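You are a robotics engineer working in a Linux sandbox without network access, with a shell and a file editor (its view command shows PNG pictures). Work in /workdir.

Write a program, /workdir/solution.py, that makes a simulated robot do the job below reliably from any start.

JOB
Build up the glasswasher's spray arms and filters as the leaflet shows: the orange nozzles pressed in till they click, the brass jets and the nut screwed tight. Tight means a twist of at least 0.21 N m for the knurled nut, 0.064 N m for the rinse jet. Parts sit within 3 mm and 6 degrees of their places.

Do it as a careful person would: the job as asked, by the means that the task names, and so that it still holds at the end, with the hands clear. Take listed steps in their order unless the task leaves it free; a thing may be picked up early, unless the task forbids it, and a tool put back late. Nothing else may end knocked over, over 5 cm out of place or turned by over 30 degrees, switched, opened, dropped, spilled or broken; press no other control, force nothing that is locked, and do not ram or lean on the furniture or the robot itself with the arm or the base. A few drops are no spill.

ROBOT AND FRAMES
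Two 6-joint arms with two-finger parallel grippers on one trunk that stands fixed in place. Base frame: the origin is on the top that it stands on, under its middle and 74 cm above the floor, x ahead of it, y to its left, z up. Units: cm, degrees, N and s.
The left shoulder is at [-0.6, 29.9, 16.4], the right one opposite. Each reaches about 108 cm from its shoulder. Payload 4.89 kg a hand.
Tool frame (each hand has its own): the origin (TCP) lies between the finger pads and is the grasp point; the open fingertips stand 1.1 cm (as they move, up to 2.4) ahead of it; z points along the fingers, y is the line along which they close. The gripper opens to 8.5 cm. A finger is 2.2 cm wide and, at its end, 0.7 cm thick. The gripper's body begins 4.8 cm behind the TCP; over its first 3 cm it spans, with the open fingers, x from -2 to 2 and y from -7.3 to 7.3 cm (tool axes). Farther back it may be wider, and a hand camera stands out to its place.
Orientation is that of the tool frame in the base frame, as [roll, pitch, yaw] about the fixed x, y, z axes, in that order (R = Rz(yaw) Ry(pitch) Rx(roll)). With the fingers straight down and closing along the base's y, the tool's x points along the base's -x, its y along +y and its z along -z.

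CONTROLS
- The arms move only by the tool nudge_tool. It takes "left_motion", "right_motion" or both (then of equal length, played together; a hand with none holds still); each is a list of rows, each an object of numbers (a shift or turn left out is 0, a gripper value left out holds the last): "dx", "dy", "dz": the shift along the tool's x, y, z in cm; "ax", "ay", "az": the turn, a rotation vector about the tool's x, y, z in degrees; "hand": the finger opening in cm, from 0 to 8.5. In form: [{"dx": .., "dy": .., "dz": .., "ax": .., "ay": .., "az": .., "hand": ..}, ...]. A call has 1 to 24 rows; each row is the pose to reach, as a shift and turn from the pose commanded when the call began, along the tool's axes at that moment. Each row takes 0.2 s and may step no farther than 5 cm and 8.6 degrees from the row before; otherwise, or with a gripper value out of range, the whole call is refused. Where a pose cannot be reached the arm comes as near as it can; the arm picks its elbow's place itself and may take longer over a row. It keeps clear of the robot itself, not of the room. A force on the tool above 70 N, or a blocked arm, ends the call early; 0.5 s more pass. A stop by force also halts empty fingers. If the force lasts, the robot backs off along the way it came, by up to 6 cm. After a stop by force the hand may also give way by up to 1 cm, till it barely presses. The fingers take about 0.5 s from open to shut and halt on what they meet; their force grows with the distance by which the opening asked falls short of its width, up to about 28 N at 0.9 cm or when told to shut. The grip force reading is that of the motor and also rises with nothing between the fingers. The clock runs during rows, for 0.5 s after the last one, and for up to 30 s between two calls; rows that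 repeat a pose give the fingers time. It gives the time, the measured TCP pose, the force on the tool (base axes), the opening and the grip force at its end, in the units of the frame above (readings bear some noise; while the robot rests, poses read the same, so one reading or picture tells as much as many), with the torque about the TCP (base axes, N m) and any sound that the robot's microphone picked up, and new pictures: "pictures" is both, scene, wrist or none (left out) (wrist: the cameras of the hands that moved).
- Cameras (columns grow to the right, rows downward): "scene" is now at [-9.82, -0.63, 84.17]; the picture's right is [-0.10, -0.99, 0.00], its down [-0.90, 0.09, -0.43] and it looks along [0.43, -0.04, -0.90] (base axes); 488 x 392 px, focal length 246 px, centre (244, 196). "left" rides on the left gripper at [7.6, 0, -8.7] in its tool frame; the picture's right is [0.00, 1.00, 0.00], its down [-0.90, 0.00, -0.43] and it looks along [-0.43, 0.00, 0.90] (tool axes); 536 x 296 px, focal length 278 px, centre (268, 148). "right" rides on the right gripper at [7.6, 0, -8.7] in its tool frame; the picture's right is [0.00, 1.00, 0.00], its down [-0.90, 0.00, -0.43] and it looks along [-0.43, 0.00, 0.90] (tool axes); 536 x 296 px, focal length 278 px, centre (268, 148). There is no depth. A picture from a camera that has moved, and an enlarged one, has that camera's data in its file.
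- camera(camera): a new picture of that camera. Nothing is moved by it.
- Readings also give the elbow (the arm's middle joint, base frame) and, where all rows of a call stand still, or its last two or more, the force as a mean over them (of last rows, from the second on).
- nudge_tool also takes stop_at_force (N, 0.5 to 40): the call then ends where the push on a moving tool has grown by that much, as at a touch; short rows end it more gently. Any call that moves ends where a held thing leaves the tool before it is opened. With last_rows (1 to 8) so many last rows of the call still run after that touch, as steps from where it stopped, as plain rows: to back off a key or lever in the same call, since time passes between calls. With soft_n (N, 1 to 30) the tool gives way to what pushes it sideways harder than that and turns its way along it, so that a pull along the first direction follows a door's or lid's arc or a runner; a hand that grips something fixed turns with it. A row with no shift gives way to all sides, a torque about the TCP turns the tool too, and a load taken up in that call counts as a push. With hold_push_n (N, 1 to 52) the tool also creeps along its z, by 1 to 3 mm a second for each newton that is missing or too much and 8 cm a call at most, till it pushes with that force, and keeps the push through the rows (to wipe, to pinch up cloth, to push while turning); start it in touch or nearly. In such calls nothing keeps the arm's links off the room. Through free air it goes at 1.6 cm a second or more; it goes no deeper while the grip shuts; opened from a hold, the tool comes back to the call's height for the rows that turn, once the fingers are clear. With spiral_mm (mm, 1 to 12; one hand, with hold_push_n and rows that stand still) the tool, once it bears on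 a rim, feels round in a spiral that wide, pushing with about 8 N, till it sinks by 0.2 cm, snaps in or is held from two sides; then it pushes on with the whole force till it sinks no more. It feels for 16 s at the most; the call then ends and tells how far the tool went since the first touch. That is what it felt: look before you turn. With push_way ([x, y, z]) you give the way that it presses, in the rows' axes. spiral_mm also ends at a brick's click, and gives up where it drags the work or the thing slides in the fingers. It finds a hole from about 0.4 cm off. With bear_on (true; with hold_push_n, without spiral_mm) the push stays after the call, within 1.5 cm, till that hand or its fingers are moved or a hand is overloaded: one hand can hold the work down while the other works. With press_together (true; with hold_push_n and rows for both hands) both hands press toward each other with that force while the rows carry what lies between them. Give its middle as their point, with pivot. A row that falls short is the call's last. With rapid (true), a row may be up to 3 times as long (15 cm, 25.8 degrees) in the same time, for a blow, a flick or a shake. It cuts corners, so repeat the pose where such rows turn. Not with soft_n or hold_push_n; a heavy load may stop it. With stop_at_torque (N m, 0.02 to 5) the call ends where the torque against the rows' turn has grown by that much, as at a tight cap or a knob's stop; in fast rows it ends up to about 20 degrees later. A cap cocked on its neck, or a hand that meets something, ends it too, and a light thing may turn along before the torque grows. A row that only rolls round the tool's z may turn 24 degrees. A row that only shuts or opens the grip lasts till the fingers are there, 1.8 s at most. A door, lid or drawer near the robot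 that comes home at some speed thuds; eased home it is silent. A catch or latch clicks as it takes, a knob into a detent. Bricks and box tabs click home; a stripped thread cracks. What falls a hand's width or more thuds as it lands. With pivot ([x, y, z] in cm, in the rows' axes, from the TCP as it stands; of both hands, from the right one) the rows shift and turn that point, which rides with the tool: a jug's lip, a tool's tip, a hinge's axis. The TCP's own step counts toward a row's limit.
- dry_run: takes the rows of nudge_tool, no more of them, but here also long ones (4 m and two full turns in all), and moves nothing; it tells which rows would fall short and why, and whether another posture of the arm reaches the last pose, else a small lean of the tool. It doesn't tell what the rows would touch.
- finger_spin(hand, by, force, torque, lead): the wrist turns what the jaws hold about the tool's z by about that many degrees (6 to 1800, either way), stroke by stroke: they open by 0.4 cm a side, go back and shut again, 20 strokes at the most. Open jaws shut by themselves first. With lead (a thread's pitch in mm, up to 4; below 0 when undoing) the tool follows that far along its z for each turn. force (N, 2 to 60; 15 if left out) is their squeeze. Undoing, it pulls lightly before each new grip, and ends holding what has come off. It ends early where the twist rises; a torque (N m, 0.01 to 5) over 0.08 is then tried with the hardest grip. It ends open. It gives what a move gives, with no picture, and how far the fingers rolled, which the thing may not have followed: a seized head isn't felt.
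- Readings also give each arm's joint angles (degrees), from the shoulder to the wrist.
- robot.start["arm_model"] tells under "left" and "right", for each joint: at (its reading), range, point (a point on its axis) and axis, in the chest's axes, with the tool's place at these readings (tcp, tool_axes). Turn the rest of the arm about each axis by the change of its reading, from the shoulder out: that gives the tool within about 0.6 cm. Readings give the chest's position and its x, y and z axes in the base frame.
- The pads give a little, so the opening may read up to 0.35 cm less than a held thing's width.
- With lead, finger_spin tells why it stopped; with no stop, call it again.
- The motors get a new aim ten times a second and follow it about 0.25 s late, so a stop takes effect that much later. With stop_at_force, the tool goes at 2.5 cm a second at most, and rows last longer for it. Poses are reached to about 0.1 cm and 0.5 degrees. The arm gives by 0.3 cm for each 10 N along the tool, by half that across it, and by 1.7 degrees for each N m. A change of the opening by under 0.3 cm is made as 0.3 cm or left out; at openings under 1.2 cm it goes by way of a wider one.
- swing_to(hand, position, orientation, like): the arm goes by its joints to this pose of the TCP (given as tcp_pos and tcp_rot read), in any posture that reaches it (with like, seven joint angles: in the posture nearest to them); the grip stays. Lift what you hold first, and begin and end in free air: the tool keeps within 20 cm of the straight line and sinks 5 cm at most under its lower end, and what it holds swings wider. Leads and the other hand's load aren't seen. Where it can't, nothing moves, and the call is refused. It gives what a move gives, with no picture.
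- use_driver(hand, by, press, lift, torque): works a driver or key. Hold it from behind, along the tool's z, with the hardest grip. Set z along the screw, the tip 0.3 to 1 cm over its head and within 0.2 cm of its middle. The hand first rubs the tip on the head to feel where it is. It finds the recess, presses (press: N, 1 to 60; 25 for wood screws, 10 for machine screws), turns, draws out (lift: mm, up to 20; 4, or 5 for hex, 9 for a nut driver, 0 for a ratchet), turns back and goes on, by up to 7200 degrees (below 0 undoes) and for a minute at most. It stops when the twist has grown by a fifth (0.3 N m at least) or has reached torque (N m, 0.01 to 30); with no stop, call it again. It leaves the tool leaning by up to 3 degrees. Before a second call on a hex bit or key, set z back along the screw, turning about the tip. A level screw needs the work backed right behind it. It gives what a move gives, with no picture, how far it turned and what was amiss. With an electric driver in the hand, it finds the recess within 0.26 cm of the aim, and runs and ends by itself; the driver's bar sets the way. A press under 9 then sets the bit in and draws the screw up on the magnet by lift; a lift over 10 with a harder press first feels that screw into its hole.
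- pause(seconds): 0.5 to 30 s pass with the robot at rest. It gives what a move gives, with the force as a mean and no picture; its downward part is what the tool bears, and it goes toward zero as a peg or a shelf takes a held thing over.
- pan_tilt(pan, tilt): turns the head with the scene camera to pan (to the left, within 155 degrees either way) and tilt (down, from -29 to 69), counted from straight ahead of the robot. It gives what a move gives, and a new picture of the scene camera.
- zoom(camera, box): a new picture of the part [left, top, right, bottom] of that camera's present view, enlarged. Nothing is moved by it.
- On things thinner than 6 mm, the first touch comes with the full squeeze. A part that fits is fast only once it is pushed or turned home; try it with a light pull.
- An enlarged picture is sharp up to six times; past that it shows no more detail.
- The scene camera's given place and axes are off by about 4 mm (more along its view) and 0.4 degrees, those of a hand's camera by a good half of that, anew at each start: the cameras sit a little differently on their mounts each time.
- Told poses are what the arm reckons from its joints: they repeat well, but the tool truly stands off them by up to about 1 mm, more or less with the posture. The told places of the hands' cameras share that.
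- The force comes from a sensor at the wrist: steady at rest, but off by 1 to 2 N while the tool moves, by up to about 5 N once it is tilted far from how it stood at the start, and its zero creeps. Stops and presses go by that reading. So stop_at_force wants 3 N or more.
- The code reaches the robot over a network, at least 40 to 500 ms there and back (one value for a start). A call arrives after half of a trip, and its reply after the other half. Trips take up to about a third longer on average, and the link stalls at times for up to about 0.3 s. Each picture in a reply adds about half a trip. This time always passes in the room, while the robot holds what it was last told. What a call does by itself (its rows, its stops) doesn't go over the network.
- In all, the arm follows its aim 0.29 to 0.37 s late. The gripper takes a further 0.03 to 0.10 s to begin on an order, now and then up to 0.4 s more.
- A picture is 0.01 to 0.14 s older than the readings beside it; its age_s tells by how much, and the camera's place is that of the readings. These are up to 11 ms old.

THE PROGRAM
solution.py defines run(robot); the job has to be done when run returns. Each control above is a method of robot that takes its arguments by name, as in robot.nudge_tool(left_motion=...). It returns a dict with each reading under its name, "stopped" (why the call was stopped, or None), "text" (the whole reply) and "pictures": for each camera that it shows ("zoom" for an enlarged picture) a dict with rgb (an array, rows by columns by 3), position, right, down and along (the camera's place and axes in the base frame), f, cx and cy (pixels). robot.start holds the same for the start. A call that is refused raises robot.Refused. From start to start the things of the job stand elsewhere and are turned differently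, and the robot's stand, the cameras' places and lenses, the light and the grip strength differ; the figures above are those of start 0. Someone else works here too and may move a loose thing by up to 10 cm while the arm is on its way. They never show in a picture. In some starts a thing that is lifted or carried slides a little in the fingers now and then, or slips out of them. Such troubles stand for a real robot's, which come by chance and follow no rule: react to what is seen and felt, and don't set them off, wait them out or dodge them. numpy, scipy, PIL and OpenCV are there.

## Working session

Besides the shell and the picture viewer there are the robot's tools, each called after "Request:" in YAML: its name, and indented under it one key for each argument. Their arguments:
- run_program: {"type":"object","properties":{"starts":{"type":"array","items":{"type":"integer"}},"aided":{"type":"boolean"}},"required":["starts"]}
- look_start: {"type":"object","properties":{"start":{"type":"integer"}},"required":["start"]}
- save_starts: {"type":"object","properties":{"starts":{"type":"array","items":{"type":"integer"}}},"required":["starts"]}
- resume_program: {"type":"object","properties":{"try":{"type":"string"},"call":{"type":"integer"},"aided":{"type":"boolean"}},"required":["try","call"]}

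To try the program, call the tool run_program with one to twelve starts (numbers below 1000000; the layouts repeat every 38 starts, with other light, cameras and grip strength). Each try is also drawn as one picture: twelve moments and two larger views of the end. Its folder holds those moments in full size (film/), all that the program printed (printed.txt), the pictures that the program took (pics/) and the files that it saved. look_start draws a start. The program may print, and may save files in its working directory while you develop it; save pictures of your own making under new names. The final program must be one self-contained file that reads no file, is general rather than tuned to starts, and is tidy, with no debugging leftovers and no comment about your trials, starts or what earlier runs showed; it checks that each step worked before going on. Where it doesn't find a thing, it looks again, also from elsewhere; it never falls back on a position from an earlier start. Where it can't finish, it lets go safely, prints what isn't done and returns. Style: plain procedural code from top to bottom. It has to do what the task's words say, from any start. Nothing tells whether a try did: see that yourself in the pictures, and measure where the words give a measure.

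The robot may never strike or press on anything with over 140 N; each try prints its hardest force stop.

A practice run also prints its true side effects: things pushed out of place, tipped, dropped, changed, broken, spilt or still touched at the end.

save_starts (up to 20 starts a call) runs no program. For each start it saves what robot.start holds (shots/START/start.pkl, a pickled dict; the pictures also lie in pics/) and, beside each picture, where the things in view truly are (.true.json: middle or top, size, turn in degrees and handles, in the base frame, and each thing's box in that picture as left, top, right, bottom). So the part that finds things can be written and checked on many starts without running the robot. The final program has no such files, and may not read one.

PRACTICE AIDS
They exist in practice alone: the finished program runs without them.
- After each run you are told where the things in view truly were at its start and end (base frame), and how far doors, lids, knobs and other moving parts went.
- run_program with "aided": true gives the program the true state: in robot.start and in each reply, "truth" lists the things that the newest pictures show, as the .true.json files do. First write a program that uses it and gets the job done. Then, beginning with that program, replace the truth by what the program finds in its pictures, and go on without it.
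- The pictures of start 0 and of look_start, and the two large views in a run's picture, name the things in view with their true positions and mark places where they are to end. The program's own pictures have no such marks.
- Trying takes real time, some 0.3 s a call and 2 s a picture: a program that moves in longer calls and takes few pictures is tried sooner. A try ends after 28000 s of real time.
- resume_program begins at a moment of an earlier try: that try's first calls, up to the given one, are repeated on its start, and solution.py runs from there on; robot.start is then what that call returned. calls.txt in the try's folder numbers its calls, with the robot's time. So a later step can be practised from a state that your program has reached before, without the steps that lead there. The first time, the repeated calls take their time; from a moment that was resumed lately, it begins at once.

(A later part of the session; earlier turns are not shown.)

```bash
cd /workdir; cat dev/p1_model.py dev/p2_motion.py dev/p3_camera.py
```

```text
"""Build up the glasswasher's spray arms and filters as the leaflet shows.

The head camera finds the parts and the hand cameras measure them, both by fitting
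edge models. Every move is planned clear of what was found. Units: cm, degrees, N.
Poses are 4 x 4 matrices; a part's z axis points up when it is in its place.
"""
import itertools
import re

import cv2
import numpy as np
from scipy import ndimage
from scipy.optimize import linear_sum_assignment
from scipy.spatial import KDTree
from scipy.spatial.transform import Rotation

RANDOM = np.random.default_rng(0)
READ = {}      # the latest readings
HEARD = []     # the snaps and clicks so far
AIM = {}       # hand -> the pose last commanded
AIM_WEIGHT = dict(left=1, right=1)  # on how many readings that pose rests
ASKED = {}     # hand -> the opening last commanded
LENS = {}      # camera -> correction of its told pose
FIRST = {}     # hand -> its camera's first picture
SURVEYS = []   # the first and the latest picture of the table from the head
WORLD = {}     # name -> {"kind", "pose"} of all that has been found
HELD = {}      # hand -> (name, pose in the tool's frame)
SEATED = {}    # name -> pose, relative to its place, of a part that has been put there
DONE = set()   # the names of the parts that are home and fast
TRIES = {}     # name -> setbacks so far
REFUTED = []   # (kind, point) where a close look did not find that kind
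BUMPED = []    # the tool's poses that the fingers could not get to


# ---------------------------------------------------------------- poses

def shift(x=0.0, y=0.0, z=0.0):
    pose = np.eye(4)
    pose[:3, 3] = x, y, z
    return pose


def turn(axis, degrees):
    i, j = {"x": (1, 2), "y": (2, 0), "z": (0, 1)}[axis]
    c, s = np.cos(np.radians(degrees)), np.sin(np.radians(degrees))
    pose = np.eye(4)
    pose[i, i], pose[i, j], pose[j, i], pose[j, j] = c, -s, s, c
    return pose


def from_twist(twist):
    """The pose of a shift and a rotation vector."""
    pose = shift(*twist[:3])
    pose[:3, :3] = Rotation.from_rotvec(twist[3:], degrees=True).as_matrix()
    return pose


def to_twist(pose):
    return np.r_[pose[:3, 3], Rotation.from_matrix(pose[:3, :3]).as_rotvec(degrees=True)]


def inverse(pose):
    result = np.eye(4)
    result[:3, :3] = pose[:3, :3].T
    result[:3, 3] = -pose[:3, 3] @ pose[:3, :3]
    return result


def carry(pose, points):
    return np.asarray(points, float) @ pose[:3, :3].T + pose[:3, 3]


def length(vectors):
    return np.linalg.norm(vectors, axis=-1)


def angle(a, b):
    return np.degrees(np.arccos(np.clip(a @ b / length(a) / length(b), -1, 1)))


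def heading(vector):
    return np.degrees(np.arctan2(vector[1], vector[0]))


def downward(yaw=0.0, tilt=0.0):
    """Fingers down; a tilt above zero leans the gripper's body toward its camera's side."""
    return turn("z", yaw) @ turn("y", 180 - tilt)


# ---------------------------------------------------------------- shapes

def box(low, high, pose=np.eye(4)):
    """A solid is (pose, half sizes, ring radius); a box has a ring radius below zero."""
    low, high = np.array(low, float), np.array(high, float)
    return pose @ shift(*(low + high) / 2), (high - low) / 2, -1.0


def tube(outer, inner, low, high, x=0.0, y=0.0, pose=np.eye(4)):
    inner = inner or -outer
    half = np.array([(outer - inner) / 2, 1e3, (high - low) / 2])
    return pose @ shift(x, y, (low + high) / 2), half, (outer + inner) / 2


def placed(solids, pose):
    return [(pose @ own, half, ring) for own, half, ring in solids]


def packed(solids):
    poses, halves, rings = (np.array(column) for column in zip(*solids))
    return np.linalg.inv(poses)[:, :3].astype("f4"), halves.astype("f4"), rings.astype("f4")


def distances(points, pack):
    """Signed distance from each point to the nearest solid."""
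    inverses, halves, rings = pack
    local = inverses[:, :, :3] @ points.T.astype("f4") + inverses[:, :, 3:]
    round_ = rings >= 0
    local[round_, 0] = np.hypot(local[round_, 0], local[round_, 1]) - rings[round_, None]
    over = np.abs(local) - halves[:, :, None]
    return (np.sqrt((np.maximum(over, 0) ** 2).sum(1)) + np.minimum(over.max(1), 0)).min(0)


def sweep(profile, x=0.0, y=0.0, core=(0.0, 0.0), pose=np.eye(4)):
    """A profile of (radius, height), led round a point or round a rectangle of half sizes core.

    It runs upward on outer walls; its two ends only give the slopes of the outermost faces.
    """
    return np.array(profile, float), np.array(core, float), pose @ shift(x, y)


def hole_profile(radius, top):
    return [(radius + 1, top), (radius, top), (radius, top - 1)]


def round_shape(profile, tubes):
    """A turned part, from its visible profile and its tubes (outer, inner, low, high)."""
    tubes = np.array(tubes, float)
    return dict(sweeps=[sweep(profile)], solids=[tube(*one) for one in tubes], tubes=tubes,
                radius=tubes[:, 0].max(), low=tubes[:, 2].min(), high=tubes[:, 3].max())


def ring_shape(outer, inner, height, c=0.05, d=0.1):
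    loop = [(inner + d, 0), (outer - c, 0), (outer, c), (outer, height - c), (outer - c, height),
            (inner + d, height), (inner, height - d), (inner, d)]
    return round_shape(loop + loop[:2], [(outer, inner, 0, height)])


def plug_shape(head, c, peg, depth, d, dot):
    profile = [(0, -depth), (peg - d, -depth), (peg, d - depth), (peg, 0), (head, 0), (head, 1.4 - c),
               (head - c, 1.4), (0, 1.4)]
    shape = round_shape(profile, [(head, 0, 0, 1.4), (peg, 0, -depth, 0)])
    shape["sweeps"].append(sweep([(0.5, 1.4), (dot, 1.4), (0, 1.4)]))
    return shape


def arm_shape(half_width, thick, hub, hub_half, corner, holes, bore):
    sweeps = [sweep([(0, 0), (1.0, 0), (1.0, thick), (0, thick)], core=(11.0, half_width - 1.0)),
              sweep([(corner, thick - 1), (corner, hub), (0, hub)], core=(hub_half - corner, half_width - corner)),
              sweep(hole_profile(0.02, hub), core=(0.78, 0.78))]
    sweeps += [sweep(hole_profile(bore, thick), x) for x in holes]
    solids = [box((-12, -half_width, 0), (12, half_width, thick)),
              box((-hub_half, -half_width, 0), (hub_half, half_width, hub))]
    return dict(sweeps=sweeps, solids=solids, radius=half_width, low=0.0, high=hub, holes=holes, thick=thick)


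BOARD_TOP, PLATE_TOP, HUB_TOP, SQUARE_TOP, THREAD_TOP = 1.2, 3.4, 5.4, 13.0, 15.4
CUP_SEAT, PIPE_SEAT = (-5.2, 9.5), (-6.6, -11.5)
SOCKETS = ([(-10.7, 12.0 - 4.8 * i) for i in range(6)]
           + [(x, y) for x in (-10.0, -4.5) for y in (-19.0, -24.5)])
TRAY = box((-15, 38, -3), (14, 70, 3))     # beside the board, with tarts on it
LEAFLET_FACE = shift(-9.65) @ turn("y", 27)

SHAPES = {
    "board": dict(
        sweeps=[sweep([(0, 0.15), (0.1, 0.15), (0.1, BOARD_TOP - 0.2), (0, BOARD_TOP - 0.2)], core=(13.9, 35.9))],
        solids=[box((-14, -36, 0), (14, 36, BOARD_TOP)), tube(0.8, 0, 0, 2.8, 9.0, -17.8)]
        + [tube(0.9, 0, 0, 2.2, x, y) for x, y in SOCKETS]),
    "leaflet": dict(
        sweeps=[sweep([(0.1, -0.3), (0.1, 0), (0, 0)], -14.85, core=(14.75, 20.9),
                      pose=LEAFLET_FACE @ turn("y", 90) @ turn("x", 180))],
        solids=[box((0, -21, -3), (9, 21, 29.7), LEAFLET_FACE), box((3, -21, -3), (10, 21, 24))]),
    "plate": dict(
        sweeps=[sweep([(1.5, 0), (1.5, PLATE_TOP - 0.05), (0, PLATE_TOP)], core=(7.5, 12.5)),
                sweep(hole_profile(2.49, PLATE_TOP - 0.02), *CUP_SEAT),
                sweep(hole_profile(1.27, PLATE_TOP - 0.02), *PIPE_SEAT),
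                sweep([(3, PLATE_TOP), (2.39, PLATE_TOP), (2.39, HUB_TOP - 0.15), (2.24, HUB_TOP), (0, HUB_TOP)]),
                sweep([(1, HUB_TOP), (0.02, HUB_TOP), (0.02, SQUARE_TOP - 0.3), (-0.16, SQUARE_TOP),
                       (-0.5, SQUARE_TOP)], core=(0.76, 0.76)),
                sweep([(0.6, SQUARE_TOP), (0.38, SQUARE_TOP), (0.38, THREAD_TOP - 0.28), (0.27, THREAD_TOP),
                       (0, THREAD_TOP)])],
        solids=[box((-9, -14, 0), (9, 14, PLATE_TOP)), tube(2.4, 0, 0, HUB_TOP),
                box((-0.75, -0.75, 0), (0.75, 0.75, SQUARE_TOP - 0.1)), tube(0.4, 0, 0, THREAD_TOP)]),
    "overflow pipe": ring_shape(1.2, 0.86, 9.0, 0.12, 0.01),
    "filter cup": round_shape([(0, 0), (2.15, 0), (2.4, 0.25), (2.4, 0.7), (2.4, 3.2), (2.4, 3.8), (2.19, 3.8),
                               (2.035, 3.65), (2.035, 1)], [(2.4, 2.035, 0, 3.8), (2.4, 0, 0, 0.3)]),
    "fine sieve": round_shape([(0, 0), (1.75, 0), (2.0, 0.25), (2.0, 0.6), (0.65, 0.6), (0.65, 4.05), (0.5, 4.2),
                               (0, 4.2)], [(2.0, 0, 0, 0.6), (0.65, 0, 0, 4.2)]),
    "bearing ring": ring_shape(2.1, 1.165, 1.0),
    "wash arm": arm_shape(1.5, 1.6, 2.4, 1.88, 0.6, (-10.7, -7.6, -4.5, 4.5, 7.6, 10.7), 0.5),
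    "wash nozzle": plug_shape(0.8, 0.185, 0.5, 0.9, 0.13, 0.27),
    "spacer sleeve": ring_shape(1.645, 1.17, 2.2),
    "rinse arm": arm_shape(1.2, 1.4, 2.0, 1.7, 0.4, (-10.5, -5.8, 5.8, 10.5), 0.39),
    "thrust washer": ring_shape(1.4, 0.44, 1.0),
    "knurled nut": round_shape([(0, 0.63), (1.56, 0.63), (1.56, 1.82), (1.48, 1.9), (0.425, 1.9), (0.425, 1)],
                               [(1.56, 0.425, 0.63, 1.9), (1.1, 0.425, 0, 0.63)]),
    "rinse jet": plug_shape(0.87, 0.12, 0.38, 0.5, 0.1, 0.14),
}


# ---------------------------------------------------------------- the robot's body

SIDE = {"left": -1, "right": 1}
OTHER = {"left": "right", "right": "left"}
JOINT_LOW = np.array([-165, -90, 8, -60, 10, -170])
JOINT_HIGH = np.array([165, 105, 158, 265, 165, 170])
PARKED = np.array([40.0, -35, 70, 35, 90, 40])
CAMERA = shift(7.6, 0, -8.7) @ turn("y", -25.5) @ turn("z", 90)
TABLE = (-11, 64), (-51, 48)                                  # where parts are looked for
ROOM = [box((-40, -90, -9), (90, 90, 0)),                     # the table
        box((66, -90, 0), (90, 90, 120)),                     # the window
        box((18, -90, 0), (90, -59, 120)),                    # the shelf
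        box((40, 48, 0), (90, 90, 30)),                       # the next job's things
        tube(5.5, 0, 0, 10), box((0, -2.7, 7), (7.7, 2.7, 10.5)),           # the head's stand
        tube(3.0, 0, 0, 80, pose=shift(0, 0, 10) @ turn("y", -11))]


def arm_frames(hand, q):
    """Frames at the shoulder, the elbow, the first wrist joint and the tool."""
    side = SIDE[hand]
    shoulder = shift(6, -42 * side, 16.4) @ turn("z", side * q[0]) @ turn("y", q[1])
    elbow = shoulder @ shift(z=42.5) @ turn("y", q[2])
    wrist = elbow @ shift(z=39.2) @ turn("y", -q[3])
    tool = (wrist @ shift(10, 13.4 * side) @ turn("x", side * (90 - q[4])) @ turn("y", 180)
            @ turn("z", side * q[5]) @ shift(z=24.2))
    return shoulder, elbow, wrist, tool


def joints_for(hand, tool):
    """The joint angles that reach a pose with the elbow up, or None."""
    side = SIDE[hand]
    wrist = carry(tool, (0, 0, -24.2)) - (6, -42 * side, 16.4)
    radius = length(wrist[:2])
    if radius < 16:
        return None
    swing = heading(wrist) - side * np.degrees(np.arcsin(13.4 / radius))
    m = turn("z", -swing) @ tool @ turn("y", 180)
    pitch, roll, spin = np.degrees([np.arctan2(m[0, 2], m[2, 2]), np.arcsin(np.clip(-m[1, 2], -1, 1)),
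                                    np.arctan2(m[1, 0], m[1, 1])])
    x, _, z = carry(turn("z", -swing), wrist) - carry(turn("y", pitch), (10, 0, 0))
    bend = (x * x + z * z - 42.5 ** 2 - 39.2 ** 2) / (2 * 42.5 * 39.2)
    if abs(bend) > 1:
        return None
    elbow = np.degrees(np.arccos(bend))
    lift = np.degrees(np.arctan2(x, z) - np.arctan2(39.2 * np.sqrt(1 - bend ** 2), 42.5 + 39.2 * bend))
    q = np.array([side * swing, lift, elbow, lift + elbow - pitch, 90 - side * roll, -side * spin])
    return q if (q > JOINT_LOW).all() and (q < JOINT_HIGH).all() else None


def joints_now(hand):
    return np.delete(READ[hand + "_joint angles"], 2)


def tool_now(hand):
    pose = shift(*READ[hand + "_tcp_pos"])
    pose[:3, :3] = Rotation.from_euler("xyz", READ[hand + "_tcp_rot"], degrees=True).as_matrix()
    return pose


def fingertip(opening):
    """How far the fingertips stand ahead of the TCP."""
    return np.sqrt(5.75 ** 2 - (opening / 2 - 0.55) ** 2) - 3.3


def finger_solids(opening):
    tip, half = fingertip(opening), opening / 2
    finger = [box((-1.1, half, tip - 0.6), (1.1, half + 0.7, tip)),
              box((-1.3, half, tip - 6), (1.3, half + 1.5, tip - 0.6))]
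    return finger + placed(finger, turn("z", 180))


def hand_balls(opening):
    """Balls (x, y, z, radius with a margin) that cover the gripper, in the tool's frame."""
    tip, half = fingertip(opening), opening / 2
    balls = [(x, half + y, tip - z, 0.04) for x in (-1.1, -0.37, 0.37, 1.1)
             for y, z in ((0, 0), (0.7, 0), (0, 0.6), (1.05, 0.58), (1.35, 0.75), (1.35, 1.6), (0, 1.6),
                          (1.35, 2.5), (0, 2.7), (1.4, 3.6))]
    balls += [(0, half + 1.3, tip - 5.1, 2.0), (0, 5.0 + half / 5, -5.6, 2.2), (0, 4.8 + half / 5, -7.8, 2.2),
              (0, (half + 6) / 2, -4.3, 2.0), (0, 1.1, -6.9, 2.2), (0, 2.8, -6.9, 2.2), (0, 1.8, -9.2, 2.7),
              (-4.1, 0.6, -9.8, 2.2), (-4.1, 0.6, -11.4, 2.2)]
    balls += [(x, -y, z, r) for x, y, z, r in balls]
    balls += [(7.9, 0, -10.3, 3.0), (5, 0, -12, 2.0), (0, 0, -12, 4.4), (0, 0, -15, 4.6), (0, 0, -18.5, 5.0),
              (0, 0, -22, 5.2), (0, 0, -26, 5.4)]
    return np.array(balls)


def forearm_balls(hand, q):
    side = SIDE[hand]
    _, elbow, wrist, _ = arm_frames(hand, q)
    centres = np.r_[carry(elbow, [(0, 0, z) for z in (40, 33, 27, 21, 14, 7, 0)]),
                    carry(wrist, [(0, 6.5 * side, 0), (-2, 13.4 * side, 0), (4, 13.4 * side, 0)])]
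    return np.c_[centres, [7.6] + [5.6] * 9]


def upper_arm(hand, q, margin=0.0):
    """The solids of an upper arm, its shoulder and its base, grown by a margin."""
    side, shoulder = SIDE[hand], arm_frames(hand, q)[0]
    return [tube(5.4 + margin, 0, 0, 42.5, 0, 13.8 * side, shoulder),
            tube(6.2 + margin, 0, 0, 21 + margin, pose=shoulder @ turn("x", -90 * side)),
            tube(7.6 + 0.85 * margin, 0, 0, 23 + margin, 6, -42 * side)]


def moved_balls(pose, balls):
    return np.c_[carry(pose, balls[:, :3]), balls[:, 3]]


def least_gap(balls, pack):
    return (distances(balls[:, :3], pack) - balls[:, 3]).min()


def part_balls(kind):
    shape = SHAPES[kind]
    if "holes" in shape:
        return np.array([(x, 0, 1.2, 1.8) for x in np.linspace(-11, 11, 12)])
    return np.array([(outer * np.cos(a), outer * np.sin(a), z, 0.0) for outer, _, low, high in shape["tubes"]
                     for a in np.arange(12) * np.pi / 6 for z in np.linspace(low, high, int(high - low) // 2 + 2)])


def obstacles(hand, without=(), idle=PARKED, margin=3.0):
    """All that this hand and its arm must keep clear of, with the other arm at the angles idle."""
    solids = list(ROOM)
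    skipped = set(without) | {name for name, _ in HELD.values()}
    for name, thing in WORLD.items():
        if name not in skipped:
            solids += placed(SHAPES[thing["kind"]]["solids"], thing["pose"])
< truncated lines 335-337 >
...], idle)
    solids += upper_arm(OTHER[hand], idle, margin)
    solids += [tube(6, 0, -6, 45, pose=elbow), tube(10, 0, -30, 2, pose=tool)]
    return packed(solids)


def clearance(hand, tool, balls, pack, q=None):
    """The least gap round the gripper's balls and its arm at a pose; below zero where it won't do."""
    q = joints_for(hand, tool) if q is None else q
    if q is None:
        return -99.0
    gripper = moved_balls(tool, balls)
    return min(least_gap(np.r_[gripper, forearm_balls(hand, q)], pack),
               least_gap(gripper, packed(upper_arm(hand, q, 1.4))))


# ---------------------------------------------------------------- moving

class Setback(Exception):
    """A step did not go as planned and has to be tried afresh."""


def note(reply):
    READ.update(reply)
    HEARD.extend(re.findall(r"heard:.*(snap|click)", reply.get("text", "")))
    return reply


def opening_now(hand):
    return float(np.clip(READ[hand + "_gripper_width"], 0, 8.5))


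def grips_something(hand):
    return opening_now(hand) > ASKED[hand] + 0.35


def resync(hand):
    """Take the measured pose for the commanded one, after a call that left it unknown."""
    AIM[hand], AIM_WEIGHT[hand] = tool_now(hand), 1


def send(robot, hand, poses, opening=None, **options):
    """One call of the arm through these poses."""
    start, back = AIM[hand], inverse(AIM[hand])
    rows = [dict(zip(("dx", "dy", "dz", "ax", "ay", "az"), map(float, to_twist(back @ pose)))) for pose in poses]
    if opening is not None:
        ASKED[hand] = rows[0]["hand"] = float(np.clip(opening, 0, 8.5))
    reply = note(robot.nudge_tool(**{hand + "_motion": rows}, **options))
    AIM[hand] = poses[-1]
    if reply["stopped"] and "stop_at_force" in options:
        way = (poses[-1] - start)[:3, 3]
        AIM[hand] = shift(*way * ((tool_now(hand) - start)[:3, 3] @ way) / (way @ way + 1e-9)) @ start
    elif reply["stopped"] or "hold_push_n" in options:
        resync(hand)
    trace(hand, poses, opening, options, reply)  #D
    if hand in HELD and not grips_something(hand):
        raise Setback("the %s slipped from the fingers" % PARTS[HELD[hand][0]])
    return reply


def line(start, end, step=4.0):
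    twist = to_twist(inverse(start) @ end)
    count = int(max(length(twist[:3]) / step, length(twist[3:]) / 7.0)) + 1
    return [start @ from_twist(twist * (i + 1) / count) for i in range(count)]


def follow(robot, hand, poses):
    """Move through free air; the readings, averaged over moves, keep the commanded pose known."""
    poses = poses + poses[-1:]
    for first in range(0, len(poses), 22):
        reply = send(robot, hand, poses[first:first + 22])
        if reply["stopped"]:
            raise Setback("a move was stopped: %s" % reply["stopped"])
    error = to_twist(inverse(AIM[hand]) @ tool_now(hand))
    if length(error[:3]) > 0.25 or length(error[3:]) > 1:
        log("resync", hand, rd(error))  #D
        return resync(hand)
    AIM_WEIGHT[hand] = min(AIM_WEIGHT[hand] + 1, 6)
    AIM[hand] = AIM[hand] @ from_twist(error / AIM_WEIGHT[hand])


def slide(robot, hand, goal, step=4.0):
    follow(robot, hand, line(AIM[hand], goal, step))


def feel_toward(robot, hand, goal, force, step):
    """Move slowly toward a pose; tells whether a push of that force ended the move."""
    poses = line(AIM[hand], goal, step) + [goal]
    return any(send(robot, hand, poses[first:first + 24], stop_at_force=force)["stopped"]
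               for first in range(0, len(poses), 24))


def line_up(robot, hand, goal, tip):
    """Bring a point of the tool to where it is at the goal: the arm moves in steps of 1 mm, a lean does the rest."""
    for _ in range(3):
        actual = tool_now(hand)
        miss = (carry(goal, tip) - carry(actual, tip)) * (1, 1, 0)
        if length(miss) < 0.025:
            break
        lever = carry(actual, tip) - actual[:3, 3]
        lean = np.clip(np.degrees(np.cross(lever, miss) / (lever @ lever)), -1.2, 1.2)
        pose = from_twist(np.r_[0, 0, 0, lean]) @ AIM[hand]
        pose[:3, 3] = np.r_[np.clip(actual[:2, 3], goal[:2, 3] - 0.06, goal[:2, 3] + 0.06), goal[2, 3]]
        send(robot, hand, [pose] * 3)
    log("  line up", rd(miss[:2], 3))  #D


def joint_path(hand, start, end, fineness=1):
    count = int(np.abs(end - start).max() / 7.0) + 1
    while True:
        poses = [arm_frames(hand, q)[3] for q in np.linspace(start, end, count + 1)]
        worst = max(max(length(a[:3, 3] - b[:3, 3]) / 4.5,
                        np.degrees(np.arccos(min(1, (np.sum(a[:3, :3] * b[:3, :3]) - 1) / 2))) / 7.8)
                    for a, b in zip(poses, poses[1:]))
        if worst <= 1:
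            return np.linspace(start, end, count * fineness + 1)[1:]
        count = int(count * worst) + 1


def carried_balls(hand, opening):
    balls = hand_balls(opening)
    if hand in HELD:
        name, in_hand = HELD[hand]
        balls = np.r_[balls, moved_balls(in_hand, part_balls(WORLD[name]["kind"]))]
    return balls


def room_test(hand, goal):
    """A test of the poses on a way to these joint angles; near a cramped end it asks for less room."""
    balls, pack = carried_balls(hand, opening_now(hand)), obstacles(hand, idle=joints_now(OTHER[hand]))
    ends = [arm_frames(hand, q)[3] for q in (joints_now(hand), goal)]
    gaps = [clearance(hand, tool, balls, pack, q) for tool, q in zip(ends, (joints_now(hand), goal))]

    def has_room(tool, q=None):
        wanted = min(1.5, *(gap - 0.2 + 0.15 * length((tool - end)[:3, 3]) for gap, end in zip(gaps, ends)))
        return clearance(hand, tool, balls, pack, q) >= wanted

    return has_room


def route(hand, goal):
    """Legs between joint angles that lead to the goal, as direct as there is room for."""
    has_room, ends = room_test(hand, goal), [joints_now(hand), goal]
    tools = [arm_frames(hand, q)[3] for q in ends]
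    lowest = min(tool[2, 3] for tool in tools)
    for attempt in range(400):
        height = lowest + (3 * attempt if attempt < 9 else RANDOM.uniform(0, 32))
        stray = 0 if attempt < 9 else min(8.0, attempt / 10)
        ways = [shift(*RANDOM.normal(0, stray, 2), max(0, height - tool[2, 3])) @ tool for tool in tools]
        ways = [joints_for(hand, way) if length(way[:3, 3] - tool[:3, 3]) > 0.1 else q
                for way, tool, q in zip(ways, tools, ends)]
        if attempt >= 9 and attempt % 2:
            middle = shift(RANDOM.uniform(18, 42), RANDOM.uniform(-30, 30), max(height, 18))
            ways.insert(1, joints_for(hand, middle @ downward(RANDOM.uniform(-180, 180))))
        ways = ends[:1] + [q for q in ways if q is not None] + ends[1:]
        legs = [(a, b) for a, b in zip(ways, ways[1:]) if np.abs(a - b).max() > 0]
        if all(has_room(arm_frames(hand, q)[3], q)
               for a, b in legs for q in RANDOM.permutation(joint_path(hand, a, b, 3))):
            return legs
    raise Setback("no free way for the %s arm" % hand)


def low_ways(hand, goal):
    """Ways to carry a part to these joint angles, straight or in an arc, and as low as there is room for."""
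    balls, pack = carried_balls(hand, opening_now(hand)), obstacles(hand, idle=joints_now(OTHER[hand]))
    has_room, start = room_test(hand, goal), joints_now(hand)
    tools = [arm_frames(hand, q)[3] for q in (start, *joint_path(hand, start, goal, 2))]
    points = np.array([(tool @ HELD[hand][1])[:3, 3] for tool in tools])
    shares = np.linspace(0, 1, len(tools))[:, None]
    for bulge in ((0, 0, 0), (-7, 0, 0), (7, 0, 0), (0, -7, 0), (0, 7, 0)):
        track = (points[0] + shares * (points[-1] - points[0]) + np.sin(np.pi * shares) * bulge) * (1, 1, 0)
        level = [shift(*offset) @ tool for offset, tool in zip(track - points, tools)]
        heights = [next((z for z in range(3, 28) if clearance(hand, shift(z=z) @ tool, balls, pack) > 2.2), 28)
                   for tool in level]
        heights = ndimage.grey_closing(ndimage.maximum_filter1d(heights, 3), 9)
        stops = [tools[0]] + [shift(z=z) @ tool for z, tool in zip(heights, level)] + [tools[-1]]
        poses = [pose for a, b in zip(stops, stops[1:]) for pose in line(a, b, 2.0)]
        if all(map(has_room, poses)):
            yield poses


def swing_poses(hand, goal):
    """The poses on a way to these joint angles; a part is carried slowly and low, so that it can't fall far."""
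    poses = [arm_frames(hand, q)[3] for a, b in route(hand, goal) for q in joint_path(hand, a, b, 1 + (hand in HELD))]
    ways = [poses, *low_ways(hand, goal)] if hand in HELD else [poses]
    return min(ways, key=lambda way: sum(carry(pose, (0, 0, 2.4))[2] ** 2 for pose in way))


def swing(robot, hand, goal):
    poses = swing_poses(hand, goal)
    follow(robot, hand, line(AIM[hand], poses[0]) + poses[1:])
    if np.abs(joints_now(hand) - goal).max() > 8:
        raise Setback("the %s arm fell short" % hand)


def park(robot, hand):
    if np.abs(joints_now(hand) - PARKED).max() > 8:
        swing(robot, hand, PARKED)


def travel(robot, hand, goal):
    park(robot, OTHER[hand])
    q = joints_for(hand, goal)
    if q is None:
        raise Setback("a pose is out of reach")
    swing(robot, hand, q)


def set_fingers(robot, hand, opening):
    send(robot, hand, [AIM[hand]] * 2, opening)


# ---------------------------------------------------------------- taking pictures

def as_view(picture, camera):
    pose = shift(*picture["position"])
    pose[:3, :3] = np.column_stack([picture["right"], picture["down"], picture["along"]])
    return dict(rgb=np.asarray(picture["rgb"], "f4"), told=pose, camera=camera, f=picture["f"],
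                centre=np.array([picture["cx"], picture["cy"]]) - 0.5)


def eye_pose(view):
    return view["told"] @ LENS.get(view["camera"], np.eye(4))


def project(view, points):
    seen = carry(inverse(eye_pose(view)), points)
    return view["centre"] + view["f"] * seen[..., :2] / np.maximum(seen[..., 2:], 0.1)


def at_height(view, pixels, height):
    """Where the rays through these pixels meet a level plane."""
    eye = eye_pose(view)
    flat = (np.asarray(pixels, float) - view["centre"]) / view["f"]
    rays = flat @ eye[:3, :2].T + eye[:3, 2]
    return eye[:3, 3] + rays * (height - eye[2, 3]) / np.minimum(rays[..., 2:], -1e-3)


def enlarge(robot, camera, box_):
    picture = robot.zoom(camera=camera, box=[float(v) for v in box_])["pictures"]["zoom"]
    return as_view(picture, camera)


def close_up(robot, hand, point, radius):
    """A hand camera's picture of all within a radius of a point."""
    whole = FIRST[hand]
    seen = carry(inverse(tool_now(hand) @ CAMERA @ LENS.get(hand, np.eye(4))), point)
    size = np.array(whole["rgb"].shape[1::-1])
    half = size / 2 * np.clip(2 * whole["f"] * radius / seen[2] / size[1], 1 / 6, 1)
    middle = np.clip(size / 2 + whole["f"] * seen[:2] / seen[2], half, size - half)
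    view = enlarge(robot, hand, np.r_[middle - half, middle + half])
    view["blockers"] = placed(finger_solids(opening_now(hand)), tool_now(hand))
    return view


def overview(robot):
    """The table from the head, pieced together from enlarged pictures, with both arms out of the way."""
    for hand in SIDE:
        park(robot, hand)
    whole = as_view(note(robot.pan_tilt(pan=0, tilt=66))["pictures"]["scene"], "scene")
    size = np.array(whole["rgb"].shape[1::-1])
    corners = project(whole, [(x, y, 0) for x in TABLE[0] for y in TABLE[1]])
    low, high = np.maximum(corners.min(0), 0).astype(int), np.minimum(corners.max(0), size).astype(int)
    tile = size // 6
    centre = (whole["centre"] + 0.5 - low) * 6 - 0.5
    columns, rows = np.meshgrid(*(np.arange(n, dtype="f4") for n in (high - low) * 6))
    total, weights = np.zeros(rows.shape + (3,), "f4"), np.full(rows.shape, 1e-6, "f4")
    counts = np.ceil((high - low) / (tile - 3)).astype(int)
    for left in np.linspace(low[0], high[0] - tile[0], counts[0]).astype(int):
        for top in np.linspace(low[1], high[1] - tile[1], counts[1]).astype(int):
            piece = enlarge(robot, "scene", (left, top, left + tile[0], top + tile[1]))
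            small = whole["rgb"][top:top + tile[1], left:left + tile[0]]
            ratios = (small + 1) / (cv2.resize(piece["rgb"], tuple(tile), interpolation=cv2.INTER_AREA) + 1)
            scale = piece["f"] / whole["f"] / 6
            u, v = ((grid - c) * scale + own for grid, c, own in zip((columns, rows), centre, piece["centre"]))
            weight = np.clip(np.minimum(np.minimum(u, size[0] - 1 - u), np.minimum(v, size[1] - 1 - v)), 0, 20)
            shown = cv2.remap(piece["rgb"], u.astype("f4"), v.astype("f4"), cv2.INTER_LINEAR)
            total += shown * np.median(ratios, (0, 1)) * weight[..., None]
            weights += weight
    return dict(whole, rgb=total / weights[..., None], f=whole["f"] * 6, centre=centre, whole=whole,
                blockers=[solid for hand in SIDE for solid in upper_arm(hand, PARKED)])


def looking_at(point, yaw, tilt, distance):
    """The tool's pose that has a point in the middle of its camera's picture."""
    return shift(*point) @ downward(yaw, tilt) @ shift(*-carry(CAMERA, (0, 0, distance)))


def unrest(name):
    """A chance cost that grows with each setback, so that the next try goes another way."""
    return RANDOM.uniform(0, min(2.0, TRIES.get(name, 0) / 2))


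def viewpoints(hand, point, name=None, distance=19.0):
    """Two free poses from which the hand's camera sees a point from well apart, as (cost, poses)."""
    balls, pack = carried_balls(hand, opening_now(hand)), obstacles(hand)
    sight = obstacles(hand, without=[name])
    options = []
    for tilt, extra in ((0, 0), (0, 6), (-20, 3), (20, 3), (35, 6)):
        for yaw in range(0, 360, 20):
            tool = looking_at(point, yaw, tilt, distance + extra)
            if clearance(hand, tool, balls, pack) < 1.0:
                continue
            eye, q = (tool @ CAMERA)[:3, 3], joints_for(hand, tool)
            ray = np.linspace(point + (0, 0, 0.8), eye, 20)[2:]
            hidden = min(distances(ray, sight).min(), distances(ray, packed(upper_arm(hand, q))).min()) < 0.8
            cost = abs(tilt) / 20 + extra / 6 + abs(q[5]) / 120 + 4 * hidden + 2 * unrest(name)
            options.append((cost, tool, eye - point))
    pairs = [(a[0] + b[0] + max(0, 36 - angle(a[2], b[2])) / 4, [a[1], b[1]])
             for i, a in enumerate(options) for b in options[:i] if angle(a[2], b[2]) > 15]
    return min(pairs, key=lambda pair: pair[0], default=(99, []))


def look_round(robot, point, radius, distance, name=None, favoured=None):
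    """Move the better placed hand to two sides of a point, and give a close picture at each."""
    options = {hand: viewpoints(hand, point, name, distance) for hand in SIDE if hand not in HELD}
    hand = min(options, key=lambda either: options[either][0] + 3 * (either != favoured))
    for tool in options[hand][1]:
        travel(robot, hand, tool)
        yield close_up(robot, hand, point, radius)
```

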